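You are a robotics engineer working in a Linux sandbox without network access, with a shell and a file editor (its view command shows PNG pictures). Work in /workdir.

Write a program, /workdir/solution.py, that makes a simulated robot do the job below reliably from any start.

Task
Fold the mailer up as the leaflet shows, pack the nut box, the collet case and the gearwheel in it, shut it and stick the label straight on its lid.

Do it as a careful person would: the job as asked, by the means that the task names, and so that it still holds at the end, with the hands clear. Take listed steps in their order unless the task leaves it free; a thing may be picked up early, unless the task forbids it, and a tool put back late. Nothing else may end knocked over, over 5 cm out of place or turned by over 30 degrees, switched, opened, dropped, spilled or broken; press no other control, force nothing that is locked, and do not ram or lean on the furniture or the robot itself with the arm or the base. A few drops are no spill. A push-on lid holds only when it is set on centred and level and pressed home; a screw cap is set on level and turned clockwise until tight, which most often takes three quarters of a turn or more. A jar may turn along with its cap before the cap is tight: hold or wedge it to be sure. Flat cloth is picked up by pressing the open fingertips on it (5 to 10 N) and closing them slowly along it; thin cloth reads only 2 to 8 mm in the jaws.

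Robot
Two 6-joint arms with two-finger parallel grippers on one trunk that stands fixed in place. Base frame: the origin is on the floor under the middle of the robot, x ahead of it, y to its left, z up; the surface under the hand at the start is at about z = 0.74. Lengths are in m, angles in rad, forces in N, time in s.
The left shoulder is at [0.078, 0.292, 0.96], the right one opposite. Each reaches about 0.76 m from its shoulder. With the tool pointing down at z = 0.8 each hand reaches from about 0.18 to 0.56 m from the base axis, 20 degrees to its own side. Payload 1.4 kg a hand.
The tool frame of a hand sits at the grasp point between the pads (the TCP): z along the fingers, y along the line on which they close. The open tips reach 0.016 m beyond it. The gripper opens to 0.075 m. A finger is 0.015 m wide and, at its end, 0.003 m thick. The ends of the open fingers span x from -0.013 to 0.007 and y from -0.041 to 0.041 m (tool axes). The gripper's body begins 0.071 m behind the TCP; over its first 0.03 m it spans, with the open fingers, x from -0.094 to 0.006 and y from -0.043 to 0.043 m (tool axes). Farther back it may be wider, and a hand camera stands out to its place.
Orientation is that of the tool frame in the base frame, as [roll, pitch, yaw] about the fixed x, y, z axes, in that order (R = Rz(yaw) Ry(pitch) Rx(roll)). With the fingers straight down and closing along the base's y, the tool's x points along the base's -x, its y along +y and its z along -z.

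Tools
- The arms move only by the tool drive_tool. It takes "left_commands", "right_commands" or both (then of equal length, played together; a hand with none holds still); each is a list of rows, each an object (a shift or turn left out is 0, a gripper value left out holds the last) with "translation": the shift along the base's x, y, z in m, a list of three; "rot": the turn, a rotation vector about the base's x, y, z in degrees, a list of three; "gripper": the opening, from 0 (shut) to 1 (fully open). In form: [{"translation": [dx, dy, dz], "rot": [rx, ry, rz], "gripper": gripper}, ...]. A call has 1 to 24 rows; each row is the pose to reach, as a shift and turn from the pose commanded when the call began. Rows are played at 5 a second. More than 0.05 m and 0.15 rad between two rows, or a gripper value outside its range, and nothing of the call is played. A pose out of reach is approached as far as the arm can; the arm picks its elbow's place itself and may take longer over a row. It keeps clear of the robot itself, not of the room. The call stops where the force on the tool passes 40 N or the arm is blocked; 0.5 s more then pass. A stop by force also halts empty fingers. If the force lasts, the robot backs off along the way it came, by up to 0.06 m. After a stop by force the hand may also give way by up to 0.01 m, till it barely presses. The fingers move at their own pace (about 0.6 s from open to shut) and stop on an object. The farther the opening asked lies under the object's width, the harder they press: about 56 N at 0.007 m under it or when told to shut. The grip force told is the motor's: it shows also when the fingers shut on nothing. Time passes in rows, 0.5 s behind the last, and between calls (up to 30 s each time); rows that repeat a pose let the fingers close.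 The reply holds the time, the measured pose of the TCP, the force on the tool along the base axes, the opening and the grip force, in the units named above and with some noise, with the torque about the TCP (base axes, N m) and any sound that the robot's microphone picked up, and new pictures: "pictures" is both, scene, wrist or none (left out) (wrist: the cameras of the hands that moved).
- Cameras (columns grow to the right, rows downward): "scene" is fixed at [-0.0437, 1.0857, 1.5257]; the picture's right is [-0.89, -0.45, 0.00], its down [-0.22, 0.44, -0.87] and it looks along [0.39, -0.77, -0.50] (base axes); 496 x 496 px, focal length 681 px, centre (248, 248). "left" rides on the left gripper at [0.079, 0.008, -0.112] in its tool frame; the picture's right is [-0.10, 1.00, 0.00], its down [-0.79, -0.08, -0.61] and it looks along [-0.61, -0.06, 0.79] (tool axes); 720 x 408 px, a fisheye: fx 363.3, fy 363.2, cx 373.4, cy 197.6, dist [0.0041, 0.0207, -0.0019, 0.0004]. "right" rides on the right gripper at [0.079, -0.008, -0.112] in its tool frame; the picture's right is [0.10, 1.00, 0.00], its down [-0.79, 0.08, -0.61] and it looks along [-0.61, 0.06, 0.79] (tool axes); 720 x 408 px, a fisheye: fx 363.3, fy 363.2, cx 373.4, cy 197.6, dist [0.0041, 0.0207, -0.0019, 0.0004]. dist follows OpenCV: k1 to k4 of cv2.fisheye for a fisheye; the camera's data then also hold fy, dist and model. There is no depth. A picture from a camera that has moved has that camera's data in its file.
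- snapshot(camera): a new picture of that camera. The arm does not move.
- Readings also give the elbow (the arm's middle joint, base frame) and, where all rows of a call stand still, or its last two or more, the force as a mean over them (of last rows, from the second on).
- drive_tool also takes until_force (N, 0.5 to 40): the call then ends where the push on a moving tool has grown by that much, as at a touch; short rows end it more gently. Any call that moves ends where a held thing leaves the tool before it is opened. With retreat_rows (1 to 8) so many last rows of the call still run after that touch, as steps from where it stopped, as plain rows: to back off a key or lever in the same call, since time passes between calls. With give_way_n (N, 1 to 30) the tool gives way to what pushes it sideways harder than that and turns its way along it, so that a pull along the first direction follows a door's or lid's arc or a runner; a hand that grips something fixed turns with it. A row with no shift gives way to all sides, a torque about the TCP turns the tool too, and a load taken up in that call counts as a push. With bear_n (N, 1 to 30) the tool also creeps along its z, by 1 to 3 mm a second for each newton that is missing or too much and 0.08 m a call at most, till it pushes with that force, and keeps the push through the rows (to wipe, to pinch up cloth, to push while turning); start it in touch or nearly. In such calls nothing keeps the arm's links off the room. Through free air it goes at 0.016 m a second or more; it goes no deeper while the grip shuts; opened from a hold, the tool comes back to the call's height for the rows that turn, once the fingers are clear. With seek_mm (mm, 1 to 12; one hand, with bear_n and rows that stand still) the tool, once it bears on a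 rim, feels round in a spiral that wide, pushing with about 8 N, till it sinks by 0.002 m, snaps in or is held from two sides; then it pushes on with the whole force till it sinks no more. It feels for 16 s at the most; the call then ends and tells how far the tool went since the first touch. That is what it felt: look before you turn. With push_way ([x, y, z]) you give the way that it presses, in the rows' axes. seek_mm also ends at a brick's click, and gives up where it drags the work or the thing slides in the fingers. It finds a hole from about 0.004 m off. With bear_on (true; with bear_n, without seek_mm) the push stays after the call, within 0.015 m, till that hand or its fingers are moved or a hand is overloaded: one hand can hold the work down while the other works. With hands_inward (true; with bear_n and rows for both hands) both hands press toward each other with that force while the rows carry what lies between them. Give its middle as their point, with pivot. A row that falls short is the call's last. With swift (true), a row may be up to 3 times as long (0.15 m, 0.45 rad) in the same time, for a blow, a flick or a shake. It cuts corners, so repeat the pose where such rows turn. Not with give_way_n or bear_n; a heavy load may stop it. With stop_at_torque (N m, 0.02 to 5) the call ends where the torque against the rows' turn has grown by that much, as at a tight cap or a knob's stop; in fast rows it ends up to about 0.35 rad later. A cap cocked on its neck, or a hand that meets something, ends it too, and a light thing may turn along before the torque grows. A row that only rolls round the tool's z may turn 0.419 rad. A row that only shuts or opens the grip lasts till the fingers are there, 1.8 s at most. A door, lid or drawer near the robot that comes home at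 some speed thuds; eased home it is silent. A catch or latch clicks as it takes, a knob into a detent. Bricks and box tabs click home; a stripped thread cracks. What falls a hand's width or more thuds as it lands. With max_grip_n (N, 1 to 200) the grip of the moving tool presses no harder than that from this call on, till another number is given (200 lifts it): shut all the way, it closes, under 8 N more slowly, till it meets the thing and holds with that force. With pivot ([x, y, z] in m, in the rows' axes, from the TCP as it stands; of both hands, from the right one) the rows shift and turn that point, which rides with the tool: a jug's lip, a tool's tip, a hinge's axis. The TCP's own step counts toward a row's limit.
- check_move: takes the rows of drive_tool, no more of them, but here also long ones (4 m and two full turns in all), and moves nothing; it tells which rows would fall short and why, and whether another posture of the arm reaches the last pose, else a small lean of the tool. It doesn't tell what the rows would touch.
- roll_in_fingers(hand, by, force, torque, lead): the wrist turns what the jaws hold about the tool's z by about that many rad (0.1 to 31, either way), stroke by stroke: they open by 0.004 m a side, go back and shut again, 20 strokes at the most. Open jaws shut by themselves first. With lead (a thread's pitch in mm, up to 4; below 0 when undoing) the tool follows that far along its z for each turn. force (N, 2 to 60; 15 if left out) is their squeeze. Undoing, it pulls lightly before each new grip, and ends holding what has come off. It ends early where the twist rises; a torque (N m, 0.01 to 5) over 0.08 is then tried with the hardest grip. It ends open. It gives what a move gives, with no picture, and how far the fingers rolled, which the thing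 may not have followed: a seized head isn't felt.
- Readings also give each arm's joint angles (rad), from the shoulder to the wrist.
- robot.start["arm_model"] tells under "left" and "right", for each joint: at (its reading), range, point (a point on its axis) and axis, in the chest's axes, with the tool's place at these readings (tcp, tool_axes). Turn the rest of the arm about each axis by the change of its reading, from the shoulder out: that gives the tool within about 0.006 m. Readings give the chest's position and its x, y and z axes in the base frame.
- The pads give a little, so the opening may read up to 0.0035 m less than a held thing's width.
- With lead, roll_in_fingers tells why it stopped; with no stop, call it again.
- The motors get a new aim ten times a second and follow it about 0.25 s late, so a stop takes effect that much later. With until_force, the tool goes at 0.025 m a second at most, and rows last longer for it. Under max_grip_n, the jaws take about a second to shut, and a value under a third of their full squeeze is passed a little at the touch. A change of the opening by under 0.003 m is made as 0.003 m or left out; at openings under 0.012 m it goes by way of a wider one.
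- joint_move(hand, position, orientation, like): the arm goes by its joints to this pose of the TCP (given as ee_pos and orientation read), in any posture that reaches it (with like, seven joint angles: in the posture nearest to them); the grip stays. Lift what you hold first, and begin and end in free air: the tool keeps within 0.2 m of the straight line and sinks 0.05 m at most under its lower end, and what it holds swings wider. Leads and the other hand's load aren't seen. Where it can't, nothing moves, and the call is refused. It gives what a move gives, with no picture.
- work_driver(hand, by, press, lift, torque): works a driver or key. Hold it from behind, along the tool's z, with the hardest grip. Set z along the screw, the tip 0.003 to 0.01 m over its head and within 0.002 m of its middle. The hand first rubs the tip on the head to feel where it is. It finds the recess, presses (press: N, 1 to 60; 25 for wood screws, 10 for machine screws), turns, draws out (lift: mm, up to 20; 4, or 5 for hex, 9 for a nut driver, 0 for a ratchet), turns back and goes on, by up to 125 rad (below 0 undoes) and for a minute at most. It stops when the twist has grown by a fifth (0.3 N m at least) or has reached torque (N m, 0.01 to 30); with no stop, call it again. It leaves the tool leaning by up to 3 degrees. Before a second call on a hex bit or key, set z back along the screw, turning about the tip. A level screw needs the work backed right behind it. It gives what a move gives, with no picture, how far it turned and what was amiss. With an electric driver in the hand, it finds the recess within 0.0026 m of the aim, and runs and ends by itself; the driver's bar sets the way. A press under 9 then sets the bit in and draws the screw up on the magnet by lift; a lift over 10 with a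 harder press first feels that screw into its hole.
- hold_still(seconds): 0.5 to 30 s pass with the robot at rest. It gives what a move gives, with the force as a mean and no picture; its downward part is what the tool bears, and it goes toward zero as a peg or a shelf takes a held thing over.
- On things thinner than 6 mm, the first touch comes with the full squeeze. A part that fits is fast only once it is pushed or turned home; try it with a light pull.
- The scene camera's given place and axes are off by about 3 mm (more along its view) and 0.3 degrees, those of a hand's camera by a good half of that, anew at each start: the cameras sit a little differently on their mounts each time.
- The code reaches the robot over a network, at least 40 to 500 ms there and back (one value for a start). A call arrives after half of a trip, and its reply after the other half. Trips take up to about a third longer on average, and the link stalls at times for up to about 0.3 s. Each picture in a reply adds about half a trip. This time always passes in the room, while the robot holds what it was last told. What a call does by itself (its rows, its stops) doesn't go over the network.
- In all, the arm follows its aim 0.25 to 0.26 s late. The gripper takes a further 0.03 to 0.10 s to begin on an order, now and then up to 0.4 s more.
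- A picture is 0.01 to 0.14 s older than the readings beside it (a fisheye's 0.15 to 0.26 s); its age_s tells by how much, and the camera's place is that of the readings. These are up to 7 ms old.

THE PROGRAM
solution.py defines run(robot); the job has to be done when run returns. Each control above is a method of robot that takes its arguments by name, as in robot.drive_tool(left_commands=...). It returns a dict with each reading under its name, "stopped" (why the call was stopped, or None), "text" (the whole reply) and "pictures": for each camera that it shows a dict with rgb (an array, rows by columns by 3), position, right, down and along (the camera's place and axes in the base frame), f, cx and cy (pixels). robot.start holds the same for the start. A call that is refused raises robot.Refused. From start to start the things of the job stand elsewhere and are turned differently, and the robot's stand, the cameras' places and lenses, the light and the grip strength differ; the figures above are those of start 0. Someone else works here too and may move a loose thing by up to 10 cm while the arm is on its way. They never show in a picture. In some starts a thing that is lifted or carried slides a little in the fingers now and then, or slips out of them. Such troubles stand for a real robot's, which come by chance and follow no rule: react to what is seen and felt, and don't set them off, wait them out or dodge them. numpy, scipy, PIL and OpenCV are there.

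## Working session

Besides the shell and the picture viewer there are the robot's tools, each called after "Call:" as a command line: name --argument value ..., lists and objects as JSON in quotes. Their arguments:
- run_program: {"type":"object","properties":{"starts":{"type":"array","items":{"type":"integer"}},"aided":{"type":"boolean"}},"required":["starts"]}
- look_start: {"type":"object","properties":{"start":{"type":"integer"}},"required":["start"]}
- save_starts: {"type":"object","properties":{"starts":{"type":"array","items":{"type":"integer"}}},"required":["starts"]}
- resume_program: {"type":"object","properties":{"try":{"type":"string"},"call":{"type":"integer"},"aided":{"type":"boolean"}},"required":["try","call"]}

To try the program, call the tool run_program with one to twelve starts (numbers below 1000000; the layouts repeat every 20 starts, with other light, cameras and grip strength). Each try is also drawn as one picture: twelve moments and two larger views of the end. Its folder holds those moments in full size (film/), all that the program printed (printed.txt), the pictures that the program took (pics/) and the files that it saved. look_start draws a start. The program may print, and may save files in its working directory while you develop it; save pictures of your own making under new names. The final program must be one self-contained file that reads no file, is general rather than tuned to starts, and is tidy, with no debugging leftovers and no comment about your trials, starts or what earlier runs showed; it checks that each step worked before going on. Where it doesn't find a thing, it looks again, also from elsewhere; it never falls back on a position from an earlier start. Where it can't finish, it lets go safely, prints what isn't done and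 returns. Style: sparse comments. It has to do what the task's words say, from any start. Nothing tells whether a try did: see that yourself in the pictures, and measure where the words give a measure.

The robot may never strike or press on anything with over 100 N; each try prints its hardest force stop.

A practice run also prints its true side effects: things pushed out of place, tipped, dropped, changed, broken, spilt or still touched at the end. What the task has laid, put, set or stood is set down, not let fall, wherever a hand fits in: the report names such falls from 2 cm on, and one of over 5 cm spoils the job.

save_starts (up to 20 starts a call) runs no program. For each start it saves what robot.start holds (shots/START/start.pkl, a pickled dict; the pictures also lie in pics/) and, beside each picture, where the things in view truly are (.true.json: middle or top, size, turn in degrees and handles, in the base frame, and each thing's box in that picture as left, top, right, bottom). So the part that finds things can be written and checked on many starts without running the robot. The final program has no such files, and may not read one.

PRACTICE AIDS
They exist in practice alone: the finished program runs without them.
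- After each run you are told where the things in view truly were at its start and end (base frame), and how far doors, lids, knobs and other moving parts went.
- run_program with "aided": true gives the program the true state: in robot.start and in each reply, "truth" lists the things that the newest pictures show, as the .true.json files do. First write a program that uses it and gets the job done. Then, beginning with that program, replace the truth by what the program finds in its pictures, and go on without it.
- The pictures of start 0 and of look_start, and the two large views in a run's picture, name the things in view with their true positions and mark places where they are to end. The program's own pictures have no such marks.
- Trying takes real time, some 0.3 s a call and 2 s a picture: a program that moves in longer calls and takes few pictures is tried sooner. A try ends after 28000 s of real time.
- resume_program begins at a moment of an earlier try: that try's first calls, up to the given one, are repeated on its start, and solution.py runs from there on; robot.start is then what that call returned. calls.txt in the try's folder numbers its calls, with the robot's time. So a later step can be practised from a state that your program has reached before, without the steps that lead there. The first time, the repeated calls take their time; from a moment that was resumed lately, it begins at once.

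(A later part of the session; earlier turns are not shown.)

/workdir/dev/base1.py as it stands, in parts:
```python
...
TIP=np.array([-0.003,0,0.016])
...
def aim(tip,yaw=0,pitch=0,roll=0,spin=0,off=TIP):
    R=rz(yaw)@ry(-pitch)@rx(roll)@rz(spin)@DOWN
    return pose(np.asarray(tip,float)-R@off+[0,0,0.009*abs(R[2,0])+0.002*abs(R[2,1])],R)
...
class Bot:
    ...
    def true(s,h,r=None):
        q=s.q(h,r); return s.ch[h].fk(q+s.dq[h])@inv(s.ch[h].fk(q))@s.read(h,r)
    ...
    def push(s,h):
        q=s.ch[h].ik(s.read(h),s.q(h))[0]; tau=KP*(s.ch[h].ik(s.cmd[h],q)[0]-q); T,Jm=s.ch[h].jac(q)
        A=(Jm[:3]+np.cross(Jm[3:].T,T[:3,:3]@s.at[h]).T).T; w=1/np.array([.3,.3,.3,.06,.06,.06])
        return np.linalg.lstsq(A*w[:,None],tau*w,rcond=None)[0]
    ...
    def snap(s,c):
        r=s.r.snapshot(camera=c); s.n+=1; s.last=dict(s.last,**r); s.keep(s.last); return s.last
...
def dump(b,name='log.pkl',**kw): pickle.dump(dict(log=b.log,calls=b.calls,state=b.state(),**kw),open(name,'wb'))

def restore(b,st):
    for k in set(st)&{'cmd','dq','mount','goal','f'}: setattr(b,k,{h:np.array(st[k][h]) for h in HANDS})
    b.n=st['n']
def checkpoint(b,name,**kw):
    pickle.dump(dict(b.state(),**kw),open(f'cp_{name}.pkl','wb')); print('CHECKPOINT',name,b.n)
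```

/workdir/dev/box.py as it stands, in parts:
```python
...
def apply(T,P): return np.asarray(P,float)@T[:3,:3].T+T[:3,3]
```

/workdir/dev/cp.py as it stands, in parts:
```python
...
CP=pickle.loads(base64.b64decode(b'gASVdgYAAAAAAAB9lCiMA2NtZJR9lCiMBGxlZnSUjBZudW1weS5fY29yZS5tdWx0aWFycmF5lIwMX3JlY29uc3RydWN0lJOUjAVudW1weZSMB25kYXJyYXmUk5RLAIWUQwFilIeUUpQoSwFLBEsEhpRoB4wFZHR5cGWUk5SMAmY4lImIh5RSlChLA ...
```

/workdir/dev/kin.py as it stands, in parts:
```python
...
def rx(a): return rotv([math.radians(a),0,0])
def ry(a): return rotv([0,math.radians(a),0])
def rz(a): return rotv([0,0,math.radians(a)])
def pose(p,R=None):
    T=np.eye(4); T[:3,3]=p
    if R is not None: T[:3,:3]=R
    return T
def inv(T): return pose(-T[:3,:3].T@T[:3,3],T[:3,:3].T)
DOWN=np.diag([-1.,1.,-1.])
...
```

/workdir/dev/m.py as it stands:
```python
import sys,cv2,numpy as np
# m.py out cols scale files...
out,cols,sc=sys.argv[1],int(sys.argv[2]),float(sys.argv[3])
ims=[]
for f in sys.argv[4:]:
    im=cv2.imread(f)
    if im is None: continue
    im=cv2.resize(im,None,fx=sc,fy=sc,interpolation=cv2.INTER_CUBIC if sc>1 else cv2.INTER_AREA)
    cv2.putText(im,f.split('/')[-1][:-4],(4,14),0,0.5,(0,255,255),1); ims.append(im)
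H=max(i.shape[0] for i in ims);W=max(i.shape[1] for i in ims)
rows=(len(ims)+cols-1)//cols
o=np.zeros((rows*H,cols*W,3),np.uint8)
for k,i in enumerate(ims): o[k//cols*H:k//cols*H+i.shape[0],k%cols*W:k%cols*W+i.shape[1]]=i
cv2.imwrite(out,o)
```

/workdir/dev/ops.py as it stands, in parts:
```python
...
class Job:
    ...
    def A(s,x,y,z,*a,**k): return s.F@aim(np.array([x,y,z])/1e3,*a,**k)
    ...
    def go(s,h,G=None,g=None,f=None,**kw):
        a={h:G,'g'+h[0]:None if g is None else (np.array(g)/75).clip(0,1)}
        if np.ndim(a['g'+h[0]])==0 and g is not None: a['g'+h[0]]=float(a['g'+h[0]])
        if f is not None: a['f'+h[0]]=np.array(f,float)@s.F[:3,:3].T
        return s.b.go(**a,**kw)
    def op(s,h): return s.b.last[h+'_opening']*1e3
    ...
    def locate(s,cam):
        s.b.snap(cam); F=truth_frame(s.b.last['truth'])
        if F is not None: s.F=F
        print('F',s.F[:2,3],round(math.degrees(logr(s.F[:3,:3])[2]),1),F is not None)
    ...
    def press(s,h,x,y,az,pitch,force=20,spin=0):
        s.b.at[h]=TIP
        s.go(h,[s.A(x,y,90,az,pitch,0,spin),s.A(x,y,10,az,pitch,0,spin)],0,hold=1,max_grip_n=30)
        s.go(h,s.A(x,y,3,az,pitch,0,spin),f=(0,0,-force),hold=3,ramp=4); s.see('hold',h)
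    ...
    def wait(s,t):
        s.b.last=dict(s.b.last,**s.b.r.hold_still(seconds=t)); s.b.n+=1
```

View /workdir/v/a.png

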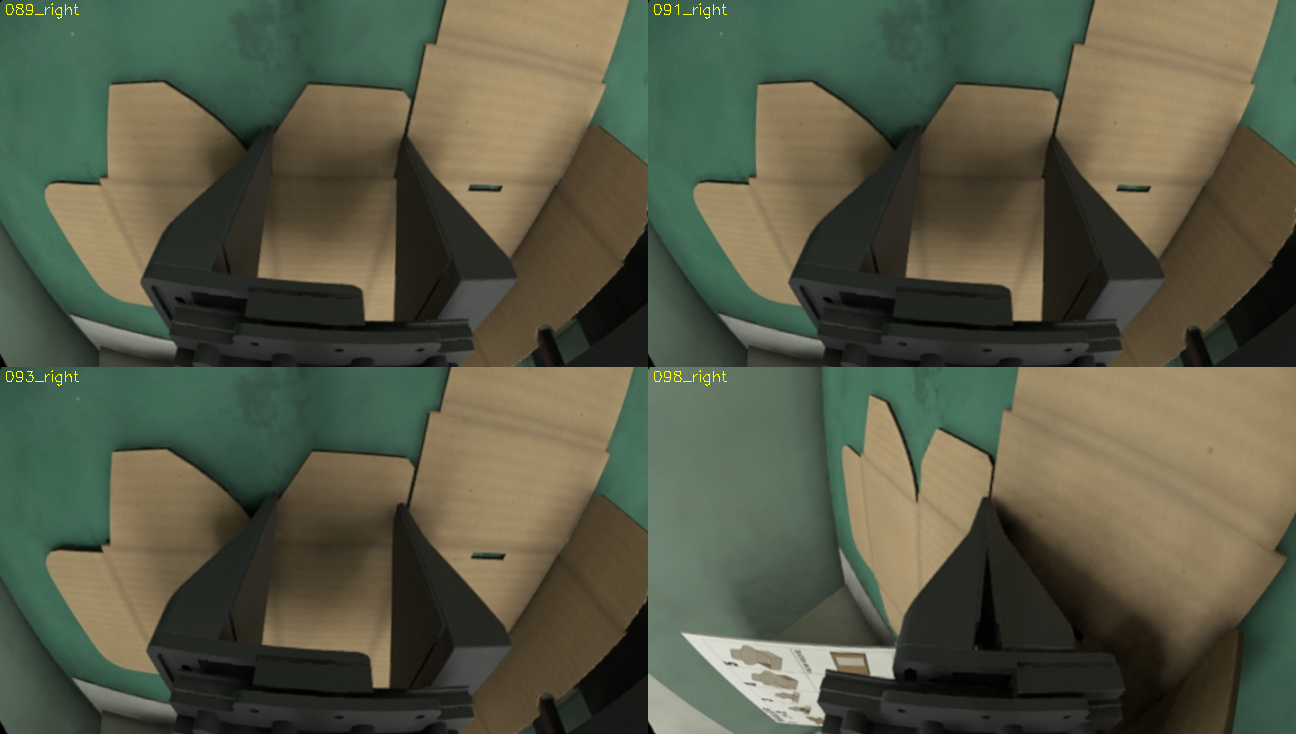

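```bash
cd /workdir/dev; cat > e8.py <<'E'
def trial(j,h,a,az,sg,length,key,S,press,t0,xa,top=12,dt=4):
    b=j.b
    def P(xa,za,tilt,op,w=1):
        R=rz(az)@ry(-tilt)@rz(sg*90)@DOWN; t=np.array([-0.003,-np.sign((rz(az).T@R[:,1])[0])*op/2e3,0.016]); b.at[h]=t*[1,w,1]
        return j.F@pose((np.r_[a,za]+rz(az)@[xa,0,0])/1e3-R@t,R)
    o=min(75,length+12)
    j.go(h,P(-6,25,t0,o),o,hold=2); j.locate(h); j.go(h,P(-6,8,t0,o),hold=1)
    j.go(h,P(-6,3,t0,o,0),f=(0,0,-3),hold=1)
    o1=length-xa-1
    j.go(h,P(xa,3,t0,o1,0.6),o1,f=rz(az)@[1,0,-4],hold=3,ramp=3,max_grip_n=S); out=f'S{S} P{press} t{t0} xa{xa}: near {j.op(h):.1f}/{b.last[h+"_gripper_force"]}'
    j.go(h,P(xa,3,t0,o1,0.6),f=(0,0,-press),hold=3,ramp=3)
    j.go(h,g=0,hold=5,max_grip_n=S); o=j.op(h); out+=f' sq {o:.1f}/{b.last[h+"_gripper_force"]}'
    for t in np.arange(0,top+1,dt):
        j.go(h,P(1,3,t,o),hold=1); out+=f' | {t}: {j.op(h):.1f}'
        if j.op(h)<o-15: break
    b.snap(h); out+=' '+str([round(t['now']) for t in b.last['truth'] if t['name']==key])+str(np.round(j.F[:3,:3].T@b.push(h),1))
    print(out)
    j.go(h,g=75,hold=1); j.go(h,P(-4,3,t/2,75),f=(0,0,0),hold=1); j.go(h,P(-4,25,0,75),hold=1)
def run(robot):
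    b=Bot(robot); restore(b,CP); j=Job(b,CP['F']); h='right'
    j.go('left',j.A(0,230,170,-20,0),hold=1)
    j.go(h,j.A(40,-110,120,90),hold=1); j.locate(h)
    for S,p,t0,xa in[(6,20,-3,-1),(3,20,-3,-1),(6,30,-3,-1),(3,20,-3,3),(3,20,-3,-4),(6,20,-5,-1),(2,12,-3,-1),(4,25,-4,2)]:
        trial(j,h,(53.7,-97),0,1,60,'mailer back wall',S,p,t0,xa)
    trial(j,h,(53.7,-97),0,1,60,'mailer back wall',3,20,-3,-1,56,7)
E
./mk ../runs/028_start9/cp_b.pkl e8.py
```

```text
(no output)
```

Call:
resume_program --try "028_start9" --call 61 --aided true

```text
start 9: the program ran to its end; ended at 356 s after 119 calls; force stops 0; side effects: none; picture: runs/033_start9/film.png
truly, at the start (base frame, m): mailer middle [0.38, -0.086, 0.741], turned -84.0 degrees; nut box middle [0.446, 0.284, 0.748], turned 22.0 degrees; mailer inside top [0.384, -0.085, 0.743], turned -84.0 degrees; collet case middle [0.367, 0.377, 0.748], turned -94.0 degrees; gearwheel middle [0.304, 0.219, 0.748], turned -131.0 degrees; label middle [0.56, -0.28, 0.806], turned -90.0 degrees; mailer left inner wall middle [0.36, 0.1, 0.741], turned to -0.0 degrees (shut 90.0, open 0.0); mailer front wall middle [0.296, -0.095, 0.741], turned to 0.0 degrees (shut 90.0, open 0.0); mailer left wall top middle [0.364, 0.065, 0.741], turned to -0.0 degrees (shut 90.0, open 0.0); mailer left front ear middle [0.287, 0.007, 0.741], turned to -0.0 degrees (shut 90.0, open 0.0); mailer left outer wall middle [0.367, 0.03, 0.741], turned to -0.0 degrees (shut 90.0, open 0.0); mailer right front ear middle [0.308, -0.197, 0.741], turned to -0.0 degrees (shut 90.0, open 0.0); mailer left back ear middle [0.451, 0.025, 0.741], turned to 0.0 degrees (shut 90.0, open 0.0); mailer right outer wall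 middle [0.392, -0.201, 0.741], turned to -0.0 degrees (shut 90.0, open 0.0); mailer back wall middle [0.463, -0.077, 0.741], turned to -0.0 degrees (shut 90.0, open 0.0); leaflet middle [0.634, 0.293, 0.873], turned -91.0 degrees
truly, at the end (base frame, m): mailer middle [0.381, -0.085, 0.742], turned -84.0 degrees; nut box middle [0.446, 0.284, 0.748], turned 22.0 degrees; mailer inside top [0.385, -0.085, 0.743], turned -84.0 degrees; collet case middle [0.367, 0.377, 0.748], turned -94.0 degrees; gearwheel middle [0.304, 0.219, 0.748], turned -131.0 degrees; label middle [0.56, -0.28, 0.806], turned -90.0 degrees; mailer right back ear middle [0.475, -0.178, 0.741], turned to -0.0 degrees (shut 90.0, open 0.0); mailer right lid wing middle [0.557, -0.162, 0.742], turned to -0.1 degrees (shut 90.0, open 0.0); mailer right outer wall middle [0.394, -0.201, 0.742], turned to 0.0 degrees (shut 90.0, open 0.0); mailer back wall middle [0.465, -0.076, 0.742], turned to 0.0 degrees (shut 90.0, open 0.0); mailer right wall top middle [0.398, -0.236, 0.742], turned to 0.1 degrees (shut 90.0, open 0.0); mailer lid middle [0.547, -0.067, 0.742], turned to 0.2 degrees (shut 90.0, open 0.0); mailer right inner wall middle [0.402, -0.271, 0.742], turned to -0.0 degrees (shut 90.0, open 0.0); mailer right front ear middle [0.336, -0.194, 0.772], turned to -0.9 degrees (shut 90.0, open 0.0); mailer front wall middle [0.324, -0.092, 0.773], turned to 79.5 degrees (shut 90.0, open 0.0); mailer tuck flap middle [0.625, -0.058, 0.742], turned to -0.1 degrees (shut 90.0, open 0.0)
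truly, parts that move: mailer left inner wall turns from 90 (shut) to 0 (open) degrees: -0 at the start, -0 to -0 on the way, -0 at the end; mailer front wall turns from 90 (shut) to 0 (open) degrees: 0 at the start, 0 to 80 on the way, 79.5 at the end; mailer left wall top turns from 90 (shut) to 0 (open) degrees: -0 at the start, -0 to -0 on the way, -0 at the end; mailer left front ear turns from 90 (shut) to 0 (open) degrees: -0 at the start, -0.9 to -0 on the way, -0.9 at the end; mailer left outer wall turns from 90 (shut) to 0 (open) degrees: -0 at the start, -0 to -0 on the way, 0 at the end; mailer right front ear turns from 90 (shut) to 0 (open) degrees: -0 at the start, -0.9 to -0 on the way, -0.9 at the end; mailer left back ear turns from 90 (shut) to 0 (open) degrees: 0 at the start, 0 to 0 on the way, 0 at the end; mailer right outer wall turns from 90 (shut) to 0 (open) degrees: -0 at the start, -0 to 0.2 on the way, 0 at the end
F [ 0.38  -0.086] 6.0 True
F [ 0.38  -0.086] 6.0 True
S6 P20 t-3 xa-1: near 60.0/0.0 sq 57.0/4.8 | 0: 56.8 | 4: 56.8 | 8: 36.4 [0][  0.1   0.5 -18. ]
F [ 0.38  -0.086] 6.0 True
S3 P20 t-3 xa-1: near 59.8/0.2 sq 57.0/1.9 | 0: 57.0 | 4: 35.0 [0][  0.2   0.7 -18. ]
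F [ 0.381 -0.086] 6.0 True
S6 P30 t-3 xa-1: near 59.7/0.7 sq 56.6/5.8 | 0: 56.6 | 4: 56.6 | 8: 56.6 | 12: 37.6 [1][ -0.5   1.1 -27.1]
F [ 0.38  -0.086] 6.0 True
S3 P20 t-3 xa3: near 54.7/0.1 sq 52.7/5.9 | 0: 51.5 | 4: 36.0 [0][  0.    0.7 -17.9]
F [ 0.38  -0.086] 6.0 True
  TEXT 128 ['stopped in row 2 (right hand): the held thing left the tool; the commanded pose is now the measured one']
  STOP stopped in row 2 (right hand): the held thing left the tool; the commanded pose is now the measured one
S3 P20 t-3 xa-4: near 62.7/0.1 sq 60.4/2.9 | 0: 57.8 | 4: 30.1 [0][0. 0. 0.]
F [ 0.382 -0.086] 6.0 True
S6 P20 t-5 xa-1: near 59.2/0.0 sq 26.7/6.6 | 0: 0.0 [0][ -1.4   0.3 -16.1]
F [ 0.382 -0.085] 6.0 True
S2 P12 t-3 xa-1: near 59.2/0.1 sq 49.5/1.7 | 0: 33.7 [0][-0.7 -0.3 -9.7]
F [ 0.382 -0.085] 6.0 True
S4 P25 t-4 xa2: near 56.1/0.0 sq 43.9/5.6 | 0: 0.0 [0][ -0.2   0.3 -22.4]
F [ 0.381 -0.085] 6.0 True
S3 P20 t-3 xa-1: near 61.0/0.1 sq 54.7/2.2 | 0: 36.0 [0][ -0.2  -0.  -17.7]
```

```bash
cd /workdir/dev; cat > e8.py <<'E'
def ang(b,h,*keys):
    b.snap(h); d={t['name']:t.get('now') for t in b.last['truth']}
    return [None if d.get('mailer '+k) is None else round(d['mailer '+k]) for k in keys]
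def trial(j,rho,push,down=4,op=60,pitch=0):
    b=j.b; h='right'; R=rx(rho)@ry(-pitch)@DOWN; t=np.array([4 if pitch>0 else -3,-op/2-3,16])
    P=lambda y,z:j.P(h,(-28,y,z),R,t)
    j.go(h,P(-232,25),op,f=(0,0,0),hold=2); j.go(h,P(-228,4),hold=1)
    j.go(h,P(-226,0),f=(0,0,-down),hold=2)
    j.go(h,P(-220,0),f=(0,push,-down),hold=3,ramp=3)
    st=lambda:f"{np.round(1e3*apply(inv(j.F),apply(b.true(h),t/1e3))[1:],1)}g{b.last['right_gripper_force']}"
    out=f'rho{rho} push{push} pitch{pitch}: '+st()
    j.go(h,P(-220,1),f=(0,push,0),hold=2); out+=' '+st()
    j.go(h,P(-220,5),f=(0,push,0.5),hold=2,step=0.0015); out+=' '+st()
    j.go(h,P(-220,9),f=(0,push*0.7,1),hold=2,step=0.0015); out+=' '+st()
    print(out,ang(b,h,'right inner wall','right wall top','right outer wall'))
    j.go(h,P(-232,12),f=(0,0,0),hold=2); j.go(h,P(-240,25),hold=1)
def run(robot):
    b=Bot(robot); restore(b,CP); j=Job(b,CP['F']); h='right'
    j.go('left',j.A(0,230,170,-20,0),hold=1)
    j.go(h,j.A(-20,-200,100,0),hold=1); j.locate(h)
    j.press('left',-5,25,-90,35,30)
    for rho,push in[(10,6),(25,6),(40,6),(10,10),(25,10),(40,10),(3,10)]:
        trial(j,rho,push)
    j.locate(h)
E
./mk ../runs/028_start9/cp_b.pkl e8.py
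```

```text
(no output)
```

Call:
resume_program --try "028_start9" --call 61 --aided true

```text
start 9: the program ran to its end; ended at 278 s after 77 calls; force stops 0; side effects: spares box is still touched; picture: runs/034_start9/film.png
truly, at the start (base frame, m): mailer middle [0.38, -0.086, 0.741], turned -84.0 degrees; nut box middle [0.446, 0.284, 0.748], turned 22.0 degrees; mailer inside top [0.384, -0.085, 0.743], turned -84.0 degrees; collet case middle [0.367, 0.377, 0.748], turned -94.0 degrees; gearwheel middle [0.304, 0.219, 0.748], turned -131.0 degrees; label middle [0.56, -0.28, 0.806], turned -90.0 degrees; mailer left inner wall middle [0.36, 0.1, 0.741], turned to -0.0 degrees (shut 90.0, open 0.0); mailer front wall middle [0.296, -0.095, 0.741], turned to 0.0 degrees (shut 90.0, open 0.0); mailer left wall top middle [0.364, 0.065, 0.741], turned to -0.0 degrees (shut 90.0, open 0.0); mailer left front ear middle [0.287, 0.007, 0.741], turned to -0.0 degrees (shut 90.0, open 0.0); mailer left outer wall middle [0.367, 0.03, 0.741], turned to -0.0 degrees (shut 90.0, open 0.0); mailer right front ear middle [0.308, -0.197, 0.741], turned to -0.0 degrees (shut 90.0, open 0.0); mailer left back ear middle [0.451, 0.025, 0.741], turned to 0.0 degrees (shut 90.0, open 0.0); mailer right outer wall middle [0.392, -0.201, 0.741], turned to -0.0 degrees (shut 90.0, open 0.0); mailer back wall middle [0.463, -0.077, 0.741], turned to -0.0 degrees (shut 90.0, open 0.0); leaflet middle [0.634, 0.293, 0.873], turned -91.0 degrees
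truly, at the end (base frame, m): mailer middle [0.38, -0.086, 0.741], turned -84.0 degrees; nut box middle [0.446, 0.284, 0.748], turned 22.0 degrees; mailer inside top [0.384, -0.085, 0.743], turned -84.0 degrees; collet case middle [0.367, 0.377, 0.748], turned -94.0 degrees; gearwheel middle [0.304, 0.219, 0.748], turned -131.0 degrees; label middle [0.56, -0.28, 0.806], turned -90.0 degrees; mailer right inner wall middle [0.4, -0.271, 0.743], turned to 1.0 degrees (shut 90.0, open 0.0); mailer front wall middle [0.323, -0.092, 0.773], turned to 79.9 degrees (shut 90.0, open 0.0); mailer right wall top middle [0.397, -0.237, 0.742], turned to 0.9 degrees (shut 90.0, open 0.0); mailer left outer wall middle [0.368, 0.03, 0.742], turned to 0.0 degrees (shut 90.0, open 0.0); mailer left front ear middle [0.312, 0.01, 0.772], turned to -0.9 degrees (shut 90.0, open 0.0); mailer back wall middle [0.464, -0.076, 0.741], turned to 0.0 degrees (shut 90.0, open 0.0); mailer right outer wall middle [0.393, -0.201, 0.742], turned to 0.2 degrees (shut 90.0, open 0.0); mailer right front ear middle [0.334, -0.194, 0.772], turned to -0.8 degrees (shut 90.0, open 0.0); mailer left back ear middle [0.451, 0.025, 0.742], turned to 0.0 degrees (shut 90.0, open 0.0); mailer left wall top middle [0.364, 0.065, 0.742], turned to -0.0 degrees (shut 90.0, open 0.0)
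truly, parts that move: mailer left inner wall turns from 90 (shut) to 0 (open) degrees: -0 at the start, -0 to -0 on the way, -0 at the end; mailer front wall turns from 90 (shut) to 0 (open) degrees: 0 at the start, 0 to 80 on the way, 79.9 at the end; mailer left wall top turns from 90 (shut) to 0 (open) degrees: -0 at the start, -0 to -0 on the way, -0 at the end; mailer left front ear turns from 90 (shut) to 0 (open) degrees: -0 at the start, -0.9 to -0 on the way, -0.9 at the end; mailer left outer wall turns from 90 (shut) to 0 (open) degrees: -0 at the start, -0 to -0 on the way, 0 at the end; mailer right front ear turns from 90 (shut) to 0 (open) degrees: -0 at the start, -0.9 to -0 on the way, -0.8 at the end; mailer left back ear turns from 90 (shut) to 0 (open) degrees: 0 at the start, 0 to 0 on the way, 0 at the end; mailer right outer wall turns from 90 (shut) to 0 (open) degrees: -0 at the start, -0 to 2.7 on the way, 0.2 at the end
F [ 0.38  -0.086] 6.0 True
hold n=67 tip [-14.6  38.1  -5.6] lag [  9.2 -12.4   8.3] F [  0.4  -0.2 -30. ] op 0.0 g 7.9 rot [3.4 2.  0.1] | M [0.38, -0.086, 0.741] -84.0 0 | fw 80 | lfe -1 | rfe -1
rho10 push6 pitch0: [-221.2   -3. ]g3.3 [-221.2   -1.9]g2.6 [-221.1    1.3]g3.4 [-221.7    8.1]g1.6 [2, 2, 2]
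rho25 push6 pitch0: [-220.8   -2.4]g1.7 [-220.3   -1.2]g2.5 [-220.2    3. ]g2.5 [-220.3    8.7]g1.1 [3, 4, 3]
rho40 push6 pitch0: [-212.4   -2.7]g1.0 [-209.     2.7]g0.8 [-204.8    8.9]g1.1 [-205.4   12.2]g0.4 [10, 11, 3]
rho10 push10 pitch0: [-219.2   -2.9]g5.3 [-219.5   -1.7]g4.4 [-219.3    2. ]g4.2 [-220.4    8.9]g2.7 [2, 3, 2]
rho25 push10 pitch0: [-219.3   -2.4]g3.6 [-219.4   -0.5]g4.2 [-219.     4.1]g4.3 [-217.6   10. ]g1.7 [6, 6, 3]
rho40 push10 pitch0: [-219.9   -2.4]g2.9 [-219.1   -1.2]g4.1 [-219.     5.6]g3.3 [-219.6   10.4]g2.3 [4, 4, 2]
rho3 push10 pitch0: [-218.6   -3. ]g4.8 [-218.8   -1.5]g4.3 [-218.8    2.3]g3.8 [-219.5    8.5]g2.7 [4, 4, 2]
F [ 0.38  -0.086] 6.0 True
```

```bash
cd /workdir/dev
cat >> ops.py <<'E'
    def angles(s,cam,*keys):
        s.b.snap(cam); d={t['name']:t.get('now') for t in s.b.last['truth']}
        return [None if d.get('mailer '+k) is None else round(d['mailer '+k]) for k in keys]
    def carry(s,h,hinge,az,sg,length,top,lean,pitch=0,side=0,op=60,push=7,wait=8,stops=(),key=()):
        b=s.b; Z=rz(az); u=lambda a:Z@[math.cos(math.radians(a)),0,math.sin(math.radians(a))]
        def P(a,r=length,dz=0,dy=0):
            R=Z@ry(-lean(a))@rz(sg*90)@ry(-pitch)@DOWN
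            return s.P(h,np.r_[hinge,dz]+r*u(a)+Z@[0,dy,0],R,np.array([4 if pitch>0 else -3,np.sign((Z.T@R[:,1])[0])*op/2,16]))
        force=lambda a:-push*u(a)+(0.5+a/60)*u(a+90)
        st=lambda:f"{np.round(1e3*apply(inv(s.F),apply(b.true(h),b.at[h])),1)}g{b.last[h+'_gripper_force']}"
        s.go(h,P(0,length+8,40,side),op,f=(0,0,0),hold=2); s.go(h,P(0,length+8,5,side),hold=1)
        s.go(h,P(0,length+7,0,side),f=(0,0,-4),hold=2)
        s.go(h,[P(0,length+3),P(0)],f=-push*u(0)+[0,0,-4],hold=3,step=0.005); print('contact',st())
        s.go(h,P(1),f=-push*u(0),hold=1); A=[2,3.5,5,6.5,8]+list(range(11,top+1,3)); i=0
        for e in list(stops)+[top]:
            B=[a for a in A[i:] if a<=e]; i+=len(B)
            s.go(h,[P(a) for a in B],f=[force(a) for a in B],hold=1); print(B[-1],st(),s.angles(h,*key))
        s.wait(wait); a=A[-1]
        s.go(h,P(a),f=(0,0,0),hold=1); B=np.linspace(a,a/2,6)
        s.go(h,[P(x,length+4+k) for k,x in enumerate(B)],hold=1); print('let go',st(),s.angles(h,*key))
        s.go(h,pose(-0.05*b.goal[h][:3,2])@b.goal[h],hold=1)
E
cat > e8.py <<'E'
def run(robot):
    b=Bot(robot); restore(b,CP); j=Job(b,CP['F']); h='right'
    j.go('left',j.A(0,230,170,-20,0),hold=1)
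    j.go(h,j.A(40,-110,120,90),hold=1); j.locate(h)
    j.press('left',-15,50,-90,45,28)
    K=('back wall','right back ear','lid','right lid wing')
    j.carry(h,(51.5,-97),0,1,61.5,95,lambda a:max(-8,a-50),side=-10,stops=(11,30,50,70),key=K)
    j.go(h,j.A(0,-190,110,70,40,0,-90),0,hold=2); print(j.angles(h,*K)); j.locate(h)
    checkpoint(b,'c',F=j.F); dump(b)
E
./mk ../runs/028_start9/cp_b.pkl e8.py
```

```text
(no output)
```

Call:
resume_program --try "028_start9" --call 61 --aided true

```text
start 9: the program ran to its end; ended at 230 s after 29 calls; force stops 0; side effects: spares box is still touched; picture: runs/035_start9/film.png
truly, at the start (base frame, m): mailer middle [0.38, -0.086, 0.741], turned -84.0 degrees; nut box middle [0.446, 0.284, 0.748], turned 22.0 degrees; mailer inside top [0.384, -0.085, 0.743], turned -84.0 degrees; collet case middle [0.367, 0.377, 0.748], turned -94.0 degrees; gearwheel middle [0.304, 0.219, 0.748], turned -131.0 degrees; label middle [0.56, -0.28, 0.806], turned -90.0 degrees; mailer left inner wall middle [0.36, 0.1, 0.741], turned to -0.0 degrees (shut 90.0, open 0.0); mailer front wall middle [0.296, -0.095, 0.741], turned to 0.0 degrees (shut 90.0, open 0.0); mailer left wall top middle [0.364, 0.065, 0.741], turned to -0.0 degrees (shut 90.0, open 0.0); mailer left front ear middle [0.287, 0.007, 0.741], turned to -0.0 degrees (shut 90.0, open 0.0); mailer left outer wall middle [0.367, 0.03, 0.741], turned to -0.0 degrees (shut 90.0, open 0.0); mailer right front ear middle [0.308, -0.197, 0.741], turned to -0.0 degrees (shut 90.0, open 0.0); mailer left back ear middle [0.451, 0.025, 0.741], turned to 0.0 degrees (shut 90.0, open 0.0); mailer right outer wall middle [0.392, -0.201, 0.741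], turned to -0.0 degrees (shut 90.0, open 0.0); mailer back wall middle [0.463, -0.077, 0.741], turned to -0.0 degrees (shut 90.0, open 0.0); leaflet middle [0.634, 0.293, 0.873], turned -91.0 degrees
truly, at the end (base frame, m): mailer middle [0.377, -0.087, 0.741], turned -86.0 degrees; nut box middle [0.446, 0.284, 0.748], turned 22.0 degrees; mailer inside top [0.381, -0.087, 0.743], turned -86.0 degrees; collet case middle [0.367, 0.377, 0.748], turned -94.0 degrees; gearwheel middle [0.304, 0.219, 0.748], turned -131.0 degrees; label middle [0.56, -0.28, 0.806], turned -90.0 degrees; mailer left outer wall middle [0.369, 0.028, 0.742], turned to 0.1 degrees (shut 90.0, open 0.0); mailer left front ear middle [0.3, 0.01, 0.767], turned to -0.9 degrees (shut 90.0, open 0.0); mailer left wall top middle [0.366, 0.064, 0.742], turned to -0.0 degrees (shut 90.0, open 0.0); mailer front wall middle [0.308, -0.093, 0.768], turned to 55.6 degrees (shut 90.0, open 0.0); mailer left back ear middle [0.452, 0.021, 0.742], turned to 0.0 degrees (shut 90.0, open 0.0); mailer left inner wall middle [0.363, 0.099, 0.742], turned to -0.0 degrees (shut 90.0, open 0.0); mailer right inner wall middle [0.391, -0.274, 0.742], turned to -0.0 degrees (shut 90.0, open 0.0); mailer back wall middle [0.461, -0.081, 0.741], turned to -0.0 degrees (shut 90.0, open 0.0); mailer right wall top middle [0.389, -0.239, 0.742], turned to 0.2 degrees (shut 90.0, open 0.0); mailer right outer wall middle [0.386, -0.203, 0.742], turned to 0.0 degrees (shut 90.0, open 0.0)
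truly, parts that move: mailer left inner wall turns from 90 (shut) to 0 (open) degrees: -0 at the start, -0 to -0 on the way, -0 at the end; mailer front wall turns from 90 (shut) to 0 (open) degrees: 0 at the start, 0 to 80 on the way, 55.6 at the end; mailer left wall top turns from 90 (shut) to 0 (open) degrees: -0 at the start, -0 to -0 on the way, -0 at the end; mailer left front ear turns from 90 (shut) to 0 (open) degrees: -0 at the start, -0.9 to -0 on the way, -0.9 at the end; mailer left outer wall turns from 90 (shut) to 0 (open) degrees: -0 at the start, -0 to 0.1 on the way, 0.1 at the end; mailer right front ear turns from 90 (shut) to 0 (open) degrees: -0 at the start, -0.9 to -0 on the way, -0.9 at the end; mailer left back ear turns from 90 (shut) to 0 (open) degrees: 0 at the start, 0 to 0 on the way, 0 at the end; mailer right outer wall turns from 90 (shut) to 0 (open) degrees: -0 at the start, -0 to -0 on the way, 0 at the end
F [ 0.38  -0.086] 6.0 True
hold n=67 tip [-25.5  62.2  -6.3] lag [ 10.1 -11.6   8.9] F [  0.5  -1.2 -28.6] op 0.0 g 8.0 rot [3.3 2.4 0.4] | M [0.38, -0.086, 0.741] -84.0 0 | lfe -1 | fw 80 | rfe -1
contact [ 107.2 -104.2   -4.2]g2.6
11 [ 101.6 -108.2    3.5]g3.2 [3, 7, None, 0]
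29 [  46.5 -106.7   15.1]g0.1 [None, 0, None, None]
50 [  30.4 -107.    21.3]g0.0 [None, 0, None, None]
68 [  16.  -110.6   19. ]g0.0 [None, 0, None, None]
95 [   4.4 -108.4   35.8]g0.0 [None, 0, None, None]
let go [ 99.5 -99.8  52.6]g0.1 [0, 0, None, 0]
[0, None, None, None]
F [ 0.377 -0.087] 4.0 True
CHECKPOINT c 90
```

```bash
cd /workdir; ls runs/035_start9/pics; python3 dev/m.py v/a.png 2 1 $(ls runs/035_start9/pics/*_right.png | sed -n 2,3p)
```

```text
081_left.json
081_left.png
084_right.json
084_right.png
088_left.json
088_left.png
095_right.json
095_right.png
098_right.json
098_right.png
100_right.json
100_right.png
102_right.json
102_right.png
104_right.json
104_right.png
109_right.json
109_right.png
112_right.json
112_right.png
113_right.json
113_right.png
```

View /workdir/v/a.png

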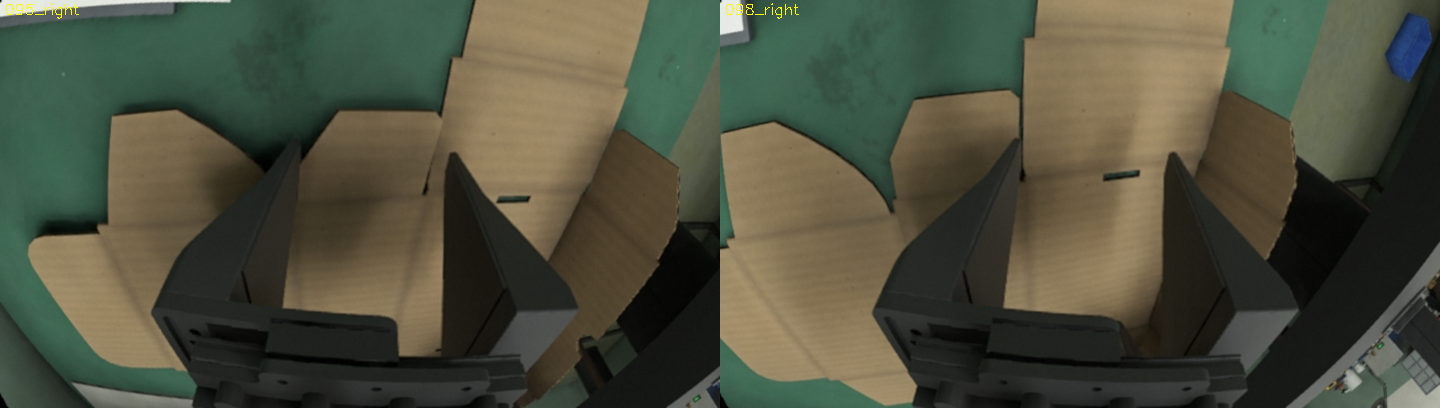

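```bash
cd /workdir/dev; cat ../runs/028_start9/solution.py | sed -n '/^def run/,$p'; cat ../runs/024_start9/solution.py | sed -n '/^def run/,$p'
```

```text
def run(robot):
    b=Bot(robot); restore(b,CP); j=Job(b,CP['F']); h='right'
    R=ry(-8)@rz(90)@ry(-20)@DOWN; t=np.array([-3,34*np.sign(-R[0,1]),16])
    def W(a,r=50,dz=0): return j.P(h,(-51.5-r*math.cos(math.radians(a)),-40,1.5+r*math.sin(math.radians(a))+dz),R,t)
    T=lambda a:np.array([math.sin(math.radians(a)),0,math.cos(math.radians(a))])
    j.go(h,[W(0,72,50),W(0,72,5)],68,hold=1,max_grip_n=40)
    j.go(h,W(12,65,-10),f=(6,0,0),hold=2,ramp=3)
    A=np.arange(18,80,6.)
    j.go(h,[W(a,65,-12) for a in A],f=[(3*math.cos(math.radians(a))+3.5,0,-0.5*math.sin(math.radians(2*a))) for a in A],hold=1)
    f=3
    for wait in 5,10,15,30:
        f=j.arc(h,W,T,[90,110,120,132],f); j.wait(wait); j.see(f'f {f:.1f} {wait}',h)
        j.go(h,[W(a,50) for a in(110,80,60)],f=(0,0,0),hold=6,ramp=1); j.see('rest',h)
    j.go(h,W(70,110),hold=2)
    j.release('left'); j.see('rest','left'); j.wait(30); j.see('rest','left'); checkpoint(b,'b',F=j.F)
def run(robot):
    b=Bot(robot); restore(b,CP); j=Job(b,CP['F']); h='right'
    j.lift(h,(-51.5,-55),180,-1,65,38,back=5,gap=5)
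    j.press('left',15,45,-90,45); checkpoint(b,'a',F=j.F)
    R=ry(-4)@rz(90)@ry(-20)@DOWN; t=np.array([-3,37.5*np.sign(-R[0,1]),16])
    def W(a,r,dz=0): return j.P(h,(-51.5-r*math.cos(math.radians(a)),-40,1.5+r*math.sin(math.radians(a))+dz),R,t)
    j.go(h,[W(0,72,50),W(0,72,5)],75,hold=1); j.see('touch',h)
    j.go(h,W(12,65,-10),f=(5,0,0),hold=3,ramp=3); j.see('edge',h)
    for A in([16,20,24],[28,32,36,40,45]):
        j.go(h,[W(a,65,-10) for a in A],f=[(4*math.cos(math.radians(a)),0,-2*math.sin(math.radians(a))) for a in A],hold=1); j.see('carry',h)
    j.go(h,[W(55,55),W(65,45),W(80,45)],f=(0,0,0),hold=1); j.see('80',h)
    for A in([95,110,125],[135,140],[145],[150],[155]):
        j.go(h,[W(a,45,0) for a in A],hold=2); j.see(str(A[-1]),h)
    j.go(h,[W(a,50) for a in(130,100,70)]+[W(70,110)],hold=2); j.see('rest',h); b.snap('scene')
    j.release('left'); j.see('rest','left'); checkpoint(b,'b',F=j.F)
```

```bash
cd /workdir/dev; cp ops.py ops_old.py; cat > ops.py <<'E'
OTHER={'left':'right','right':'left'}; SIDE={'left':1,'right':-1}
NAMES={'front wall':'front','back wall':'back','lid':'lid','tuck flap':'flap'}
for _w,_n in(('left','L'),('right','R')):
    NAMES.update({f'{_w} front ear':'front ear'+_n,f'{_w} back ear':'back ear'+_n,f'{_w} outer wall':'outer'+_n,f'{_w} wall top':'top'+_n,f'{_w} inner wall':'inner'+_n,f'{_w} lid wing':'wing'+_n})
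def sin(a): return math.sin(math.radians(a))
def cos(a): return math.cos(math.radians(a))
class Job:
    def __init__(s,b,F,folds=None): s.b=b; s.F=F; s.folds=dict(folds or {})
    def A(s,x,y,z,*a,**k): return s.F@aim(np.array([x,y,z])/1e3,*a,**k)
    def V(s,*v): return s.F[:3,:3]@v
    def P(s,h,p,R,t):
        s.b.at[h]=np.array(t)/1e3; return s.F@pose((np.array(p,float)-R@t)/1e3,R)
    def go(s,h,G=None,g=None,f=None,**kw):
        a={h:G,'g'+h[0]:None if g is None else (np.array(g)/75).clip(0,1)}
        if np.ndim(a['g'+h[0]])==0 and g is not None: a['g'+h[0]]=float(a['g'+h[0]])
        if f is not None: a['f'+h[0]]=np.array(f,float)@s.F[:3,:3].T
        return s.b.go(**a,**kw)
    def op(s,h): return s.b.last[h+'_opening']*1e3
    def grip(s,h): return s.b.last[h+'_gripper_force']
    def wait(s,t): s.b.last=dict(s.b.last,**s.b.r.hold_still(seconds=t)); s.b.n+=1
    def look(s,cam,move=True):
        s.b.snap(cam); seen={}; m=''
        for t in s.b.last['truth']:
            if t['name']=='mailer':
                m=f"M {t['centre']} {t['yaw']+90:.0f} {t['tilt']}"
                if move: s.F=pose([t['centre'][0],t['centre'][1],0.74],rz(t['yaw']+90))
            elif t['name'][7:] in NAMES and 'now' in t: seen[NAMES[t['name'][7:]]]=t['now']
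        s.folds.update(seen)
        return m+' '+' '.join(f"{k.replace('front ear','fe').replace('back ear','be')} {v:.0f}" for k,v in sorted(seen.items()) if abs(v)>1.5)
    def see(s,tag,h,cam=None,move=False):
        b=s.b; p=1e3*apply(inv(s.F),apply(b.true(h),b.at[h])); g=1e3*apply(inv(s.F),apply(b.goal[h],b.at[h])); f=s.F[:3,:3].T@b.push(h)
        n=lambda v,k:','.join(f'{x:.{k}f}' for x in v)
        print(f'{tag} n{b.n} p {n(p,0)} lag {n(g-p,0)} F {n(f,1)} op {s.op(h):.1f} g {s.grip(h)}','' if cam is False else '| '+s.look(cam or h,move))
    def save(s,name): checkpoint(s.b,name,F=s.F,folds=s.folds,at=s.b.at)
    def press(s,h,x,y,az,pitch,force=28,spin=0):
        s.b.at[h]=TIP; s.held=np.array([x,y]); G=lambda z,d=0:pose(-d*s.A(x,y,z,az,pitch,0,spin)[:3,2])@s.A(x,y,z,az,pitch,0,spin)
        s.go(h,[G(50,0.06),G(10)],0,hold=1,max_grip_n=30)
        s.go(h,G(3),f=(0,0,-force),hold=3,ramp=4)
    def release(s,h):
        b=s.b; s.go(h,f=(0,0,0),G=b.goal[h],hold=2); s.go(h,pose([0,0,0.047]-0.06*b.goal[h][:3,2])@b.goal[h])
    def arc(s,h,W,T,A,f,tol=0.002,tries=4):
        b=s.b
        for k in range(tries):
            s.go(h,[W(a) for a in A],f=[f*T(a) for a in A],hold=2); A=A[-1:]
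            lag=(apply(b.goal[h],b.at[h])-apply(b.true(h),b.at[h]))@s.V(*T(A[0]))
            f=min(f+max(lag,-0.005)*150,8)
            if lag<tol: break
        return f
    def pad(s,h,hinge,az,sg,op,pitch):
        Z=rz(az); u=lambda a:Z@[cos(a),0,sin(a)]
        def P(a,r,lean,dz=0,dy=0):
            R=Z@ry(-lean)@rz(sg*90)@ry(-pitch)@DOWN
            return s.P(h,np.r_[hinge,dz]+r*u(a)+Z@[0,dy,0],R,np.array([4 if pitch>0 else -3,np.sign((Z.T@R[:,1])[0])*op/2,16]))
        def aimed(f,a,r):
            d=Z.T@(np.r_[s.held-hinge,0]-r*u(a)); return f+Z[:,1]*(Z[:,0]@f)*d[1]/d[0]
        return u,P,aimed
    def carry(s,h,hinge,az,sg,length,top,lean=lambda a:-8,pitch=0,side=0,op=40,push=7,wait=8,stops=()):
        u,P,aimed=s.pad(h,hinge,az,sg,op,pitch); l0=lean(0)
        force=lambda a:aimed(-push*u(a)+(0.5+a/60)*u(a+90),a,length)
        s.go(h,P(0,length+8,l0,50,side),op,f=(0,0,0),hold=2,max_grip_n=40); s.go(h,P(0,length+8,l0,5,side),hold=1)
        s.go(h,P(0,length+7,l0,0,side),f=(0,0,-4),hold=2)
        s.go(h,[P(0,length+3,l0),P(0,length,l0)],f=aimed(-push*u(0),0,length)+[0,0,-4],hold=3,step=0.005); s.see('contact',h,False)
        s.go(h,P(1,length,l0),f=aimed(-push*u(0),0,length),hold=1); A=[2,3.5,5,6.5,8]+list(range(11,top+1,3)); i=0
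        for e in list(stops)+[top]:
            B=[a for a in A[i:] if a<=e]; i+=len(B)
            s.go(h,[P(a,length,lean(a)) for a in B],f=[force(a) for a in B],hold=1); s.see(f' {B[-1]}',h); a=B[-1]
            if s.grip(h)<0.4 and a<60: print('SLIPPED'); break
        s.wait(wait)
        s.go(h,P(a,length,lean(a)),f=(0,0,0),hold=1)
        s.go(h,[P(x,length+4+2*k,lean(x)) for k,x in enumerate(np.linspace(a,a*0.6,5))])
        s.go(h,pose(-0.05*s.b.goal[h][:3,2])@s.b.goal[h],hold=1); s.see('rest',h,move=True)
    def seat(s,h,hinge,az,sg,length,a0,top,pitch=0,op=40,lean=-8):
        u,P,aimed=s.pad(h,hinge,az,sg,op,pitch)
        W=lambda a:P(a,length,lean,1.5-13) if a<85 else P(a,length-14,lean,1.5)
        s.go(h,[P(a0-10,length+10,lean,50),P(a0-10,length+10,lean,-min(12,(length+10)*sin(a0-10)-3))],op,hold=1,max_grip_n=40)
        s.go(h,W(a0),f=aimed(-(3*cos(a0)+2)*u(0),a0,length),hold=1)
        A=np.arange(a0+5,min(top,80)+1,5.)
        s.go(h,[W(a) for a in A],f=[aimed(-(3*cos(a)+2.5)*u(0),a,length) for a in A],hold=1); s.see('seat',h)
        return W,lambda a:u(a+90)
def resume(robot):
    b=Bot(robot); restore(b,CP); b.at=CP.get('at',b.at); return b,Job(b,CP['F'],CP.get('folds'))
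E
cat > e8.py <<'E'
def run(robot):
    b,j=resume(robot); h='right'
    j.press('left',-28,25,-90,40)
    j.carry(h,(-28,-151.7),-90,1,66.4,86,lambda a:max(-8,a-60),pitch=10,stops=(20,50))
    a0=j.folds['innerR']+j.folds['topR']+j.folds['outerR']
    W,T=j.seat(h,(-28,-151.7),-90,1,66.4,a0,80,pitch=10,op=30)
    u,P,_=j.pad(h,(-28,-151.7),-90,1,3,10)
    j.go(h,P(82,51,-8,1.5),0,f=(0,0,0),hold=4,max_grip_n=25); j.see('pinch',h)
    j.release('left'); b.go(left=aim([0.3,0.2,0.93]))
    j.F=pose([0.345,-0.055,0.74]); j.go(h,P(82,51,-8,1.5),step=0.01,turn=0.03,hold=2); j.see('moved',h)
    u,P,_=j.pad(h,(-28,-151.7),-90,1,30,10)
    j.go(h,P(82,51,-8,1.5),30,hold=1); j.go(h,[P(60,66,-8,-12),P(35,75,-8,-10),P(35,75,-8,70)],hold=1); j.see('free',h,move=True)
    j.save('a')
    j.press('left',-40,-55,-90,45)
    j.carry(h,(51.5,-94),0,1,61.5,56,lambda a:max(-8,a-50),side=-12,op=30,push=6,stops=(11,20,35))
    j.release('left'); j.save('b'); dump(b)
E
./mk ../runs/006_start9/cp_cal.pkl e8.py
```

```text
(no output)
```

Call:
resume_program --try "006_start9" --call 12 --aided true

```text
start 9: the program ran to its end; ended at 117 s after 48 calls; force stops 0; side effects: none; picture: runs/036_start9/film.png
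truly, at the start (base frame, m): mailer middle [0.38, -0.086, 0.741], turned -84.0 degrees; nut box middle [0.446, 0.284, 0.748], turned 22.0 degrees; mailer inside top [0.384, -0.085, 0.743], turned -84.0 degrees; collet case middle [0.367, 0.377, 0.748], turned -94.0 degrees; gearwheel middle [0.304, 0.219, 0.748], turned -131.0 degrees; label middle [0.56, -0.28, 0.806], turned -90.0 degrees; mailer left inner wall middle [0.36, 0.1, 0.741], turned to -0.0 degrees (shut 90.0, open 0.0); mailer front wall middle [0.296, -0.095, 0.741], turned to 0.0 degrees (shut 90.0, open 0.0); mailer left wall top middle [0.364, 0.065, 0.741], turned to -0.0 degrees (shut 90.0, open 0.0); mailer left front ear middle [0.287, 0.007, 0.741], turned to -0.0 degrees (shut 90.0, open 0.0); mailer left outer wall middle [0.367, 0.03, 0.741], turned to -0.0 degrees (shut 90.0, open 0.0); mailer right front ear middle [0.308, -0.197, 0.741], turned to -0.0 degrees (shut 90.0, open 0.0); mailer left back ear middle [0.451, 0.025, 0.741], turned to 0.0 degrees (shut 90.0, open 0.0); mailer right outer wall middle [0.392, -0.201, 0.741], turned to -0.0 degrees (shut 90.0, open 0.0); mailer back wall middle [0.463, -0.077, 0.741], turned to -0.0 degrees (shut 90.0, open 0.0); leaflet middle [0.634, 0.293, 0.873], turned -91.0 degrees
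truly, at the end (base frame, m): mailer middle [0.341, -0.04, 0.742], turned -95.0 degrees; nut box middle [0.446, 0.284, 0.748], turned 22.0 degrees; mailer inside top [0.345, -0.04, 0.743], turned -95.0 degrees; collet case middle [0.367, 0.377, 0.748], turned -94.0 degrees; gearwheel middle [0.304, 0.219, 0.748], turned -131.0 degrees; label middle [0.56, -0.28, 0.806], turned -90.0 degrees; mailer right lid wing middle [0.499, -0.15, 0.742], turned to 0.0 degrees (shut 90.0, open 0.0); mailer right back ear middle [0.415, -0.149, 0.742], turned to 0.0 degrees (shut 90.0, open 0.0); mailer front wall middle [0.258, -0.033, 0.742], turned to 0.3 degrees (shut 90.0, open 0.0); mailer lid middle [0.507, -0.054, 0.741], turned to 0.0 degrees (shut 90.0, open 0.0); mailer back wall middle [0.425, -0.047, 0.741], turned to -0.0 degrees (shut 90.0, open 0.0); mailer left front ear middle [0.268, 0.069, 0.742], turned to 0.1 degrees (shut 90.0, open 0.0); mailer left outer wall middle [0.351, 0.076, 0.742], turned to 0.0 degrees (shut 90.0, open 0.0); mailer right front ear middle [0.251, -0.135, 0.742], turned to 0.0 degrees (shut 90.0, open 0.0); mailer right outer wall middle [0.332, -0.155, 0.742], turned to 0.0 degrees (shut 90.0, open 0.0); mailer tuck flap middle [0.586, -0.061, 0.742], turned to 0.0 degrees (shut 90.0, open 0.0)
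truly, parts that move: mailer left inner wall turns from 90 (shut) to 0 (open) degrees: -0 at the start, -0 to -0 on the way, 0 at the end; mailer front wall turns from 90 (shut) to 0 (open) degrees: 0 at the start, 0 to 0.3 on the way, 0.3 at the end; mailer left wall top turns from 90 (shut) to 0 (open) degrees: -0 at the start, -0 to -0 on the way, 0 at the end; mailer left front ear turns from 90 (shut) to 0 (open) degrees: -0 at the start, -0 to 0.1 on the way, 0.1 at the end; mailer left outer wall turns from 90 (shut) to 0 (open) degrees: -0 at the start, -0 to 0.1 on the way, 0 at the end; mailer right front ear turns from 90 (shut) to 0 (open) degrees: -0 at the start, -0 to -0 on the way, 0 at the end; mailer left back ear turns from 90 (shut) to 0 (open) degrees: 0 at the start, 0 to 0.1 on the way, 0.1 at the end; mailer right outer wall turns from 90 (shut) to 0 (open) degrees: -0 at the start, -0 to 6.1 on the way, 0 at the end
contact n18 p -31,-217,-2 lag 3,-1,2 F 0.3,6.7,-3.2 op 40.6 g 3.6 
 20 n20 p -31,-214,20 lag 3,0,3 F -0.0,6.7,0.6 op 40.5 g 2.3 | M [0.38, -0.086, 0.741] 6 0 innerR 9 topR 9
 50 n22 p -30,-197,47 lag 2,3,4 F -0.1,6.0,-1.8 op 40.5 g 1.9 | M [0.38, -0.086, 0.741] 6 0 innerR 32 topR 15
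 86 n24 p -31,-147,62 lag 3,-9,4 F 0.6,0.7,-6.4 op 40.1 g 1.0 | M [0.38, -0.086, 0.741] 6 0 innerR 90 topR 6
rest n29 p -39,-208,109 lag 2,1,1 F 0.1,0.2,0.6 op 39.9 g 0.1 | M [0.38, -0.086, 0.741] 6 0 innerR 52
seat n33 p -31,-155,52 lag 3,-10,2 F -0.1,0.6,1.5 op 29.1 g 0.3 | M [0.38, -0.086, 0.741] 6 0 innerR 80 outerR 6 topR 6
pinch n35 p -30,-163,51 lag 2,4,1 F 0.2,1.0,0.0 op 2.2 g 43.9 | M [0.38, -0.086, 0.741] 6 0 innerR 73 outerR 6 topR 5
moved n40 p -28,-159,51 lag -0,1,1 F -0.0,-0.1,0.9 op 2.4 g 25.4 | M [0.35, -0.051, 0.742] -1 0 innerR 72 outerR 4 topR 5
free n43 p -29,-213,111 lag 1,-0,2 F -0.0,-0.2,1.4 op 30.4 g 0.0 | M [0.35, -0.042, 0.742] -2 0 innerR 46
CHECKPOINT a 44
  TEXT 46 ['stops so far: 1', 'stopped in row 8 (left hand): the arm was blocked (hand on something outside); the commanded pose is now the measured one']
  STOP stopped in row 8 (left hand): the arm was blocked (hand on something outside); the commanded pose is now the measured one
  TEXT 47 ['stops so far: 1']
  TEXT 48 ['stops so far: 1']
  TEXT 49 ['stops so far: 1']
  TEXT 50 ['stops so far: 1']
contact n50 p 106,-97,-3 lag 7,3,3 F -5.3,2.1,-3.1 op 30.8 g 2.1 
  TEXT 51 ['stops so far: 1']
  TEXT 52 ['stops so far: 1']
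 11 n52 p 66,-95,3 lag 46,1,9 F -0.3,0.8,1.9 op 30.4 g 0.0 | M [0.341, -0.04, 0.742] -5 0 innerR 46
SLIPPED
  TEXT 55 ['stops so far: 1']
  TEXT 56 ['stops so far: 1']
  TEXT 57 ['stops so far: 1']
rest n57 p 129,-93,52 lag 3,-1,6 F -0.1,0.0,2.0 op 30.4 g 0.1 | M [0.341, -0.04, 0.741] -5 0 innerR 46
  TEXT 59 ['stops so far: 1']
  TEXT 60 ['stops so far: 1']
CHECKPOINT b 60
```

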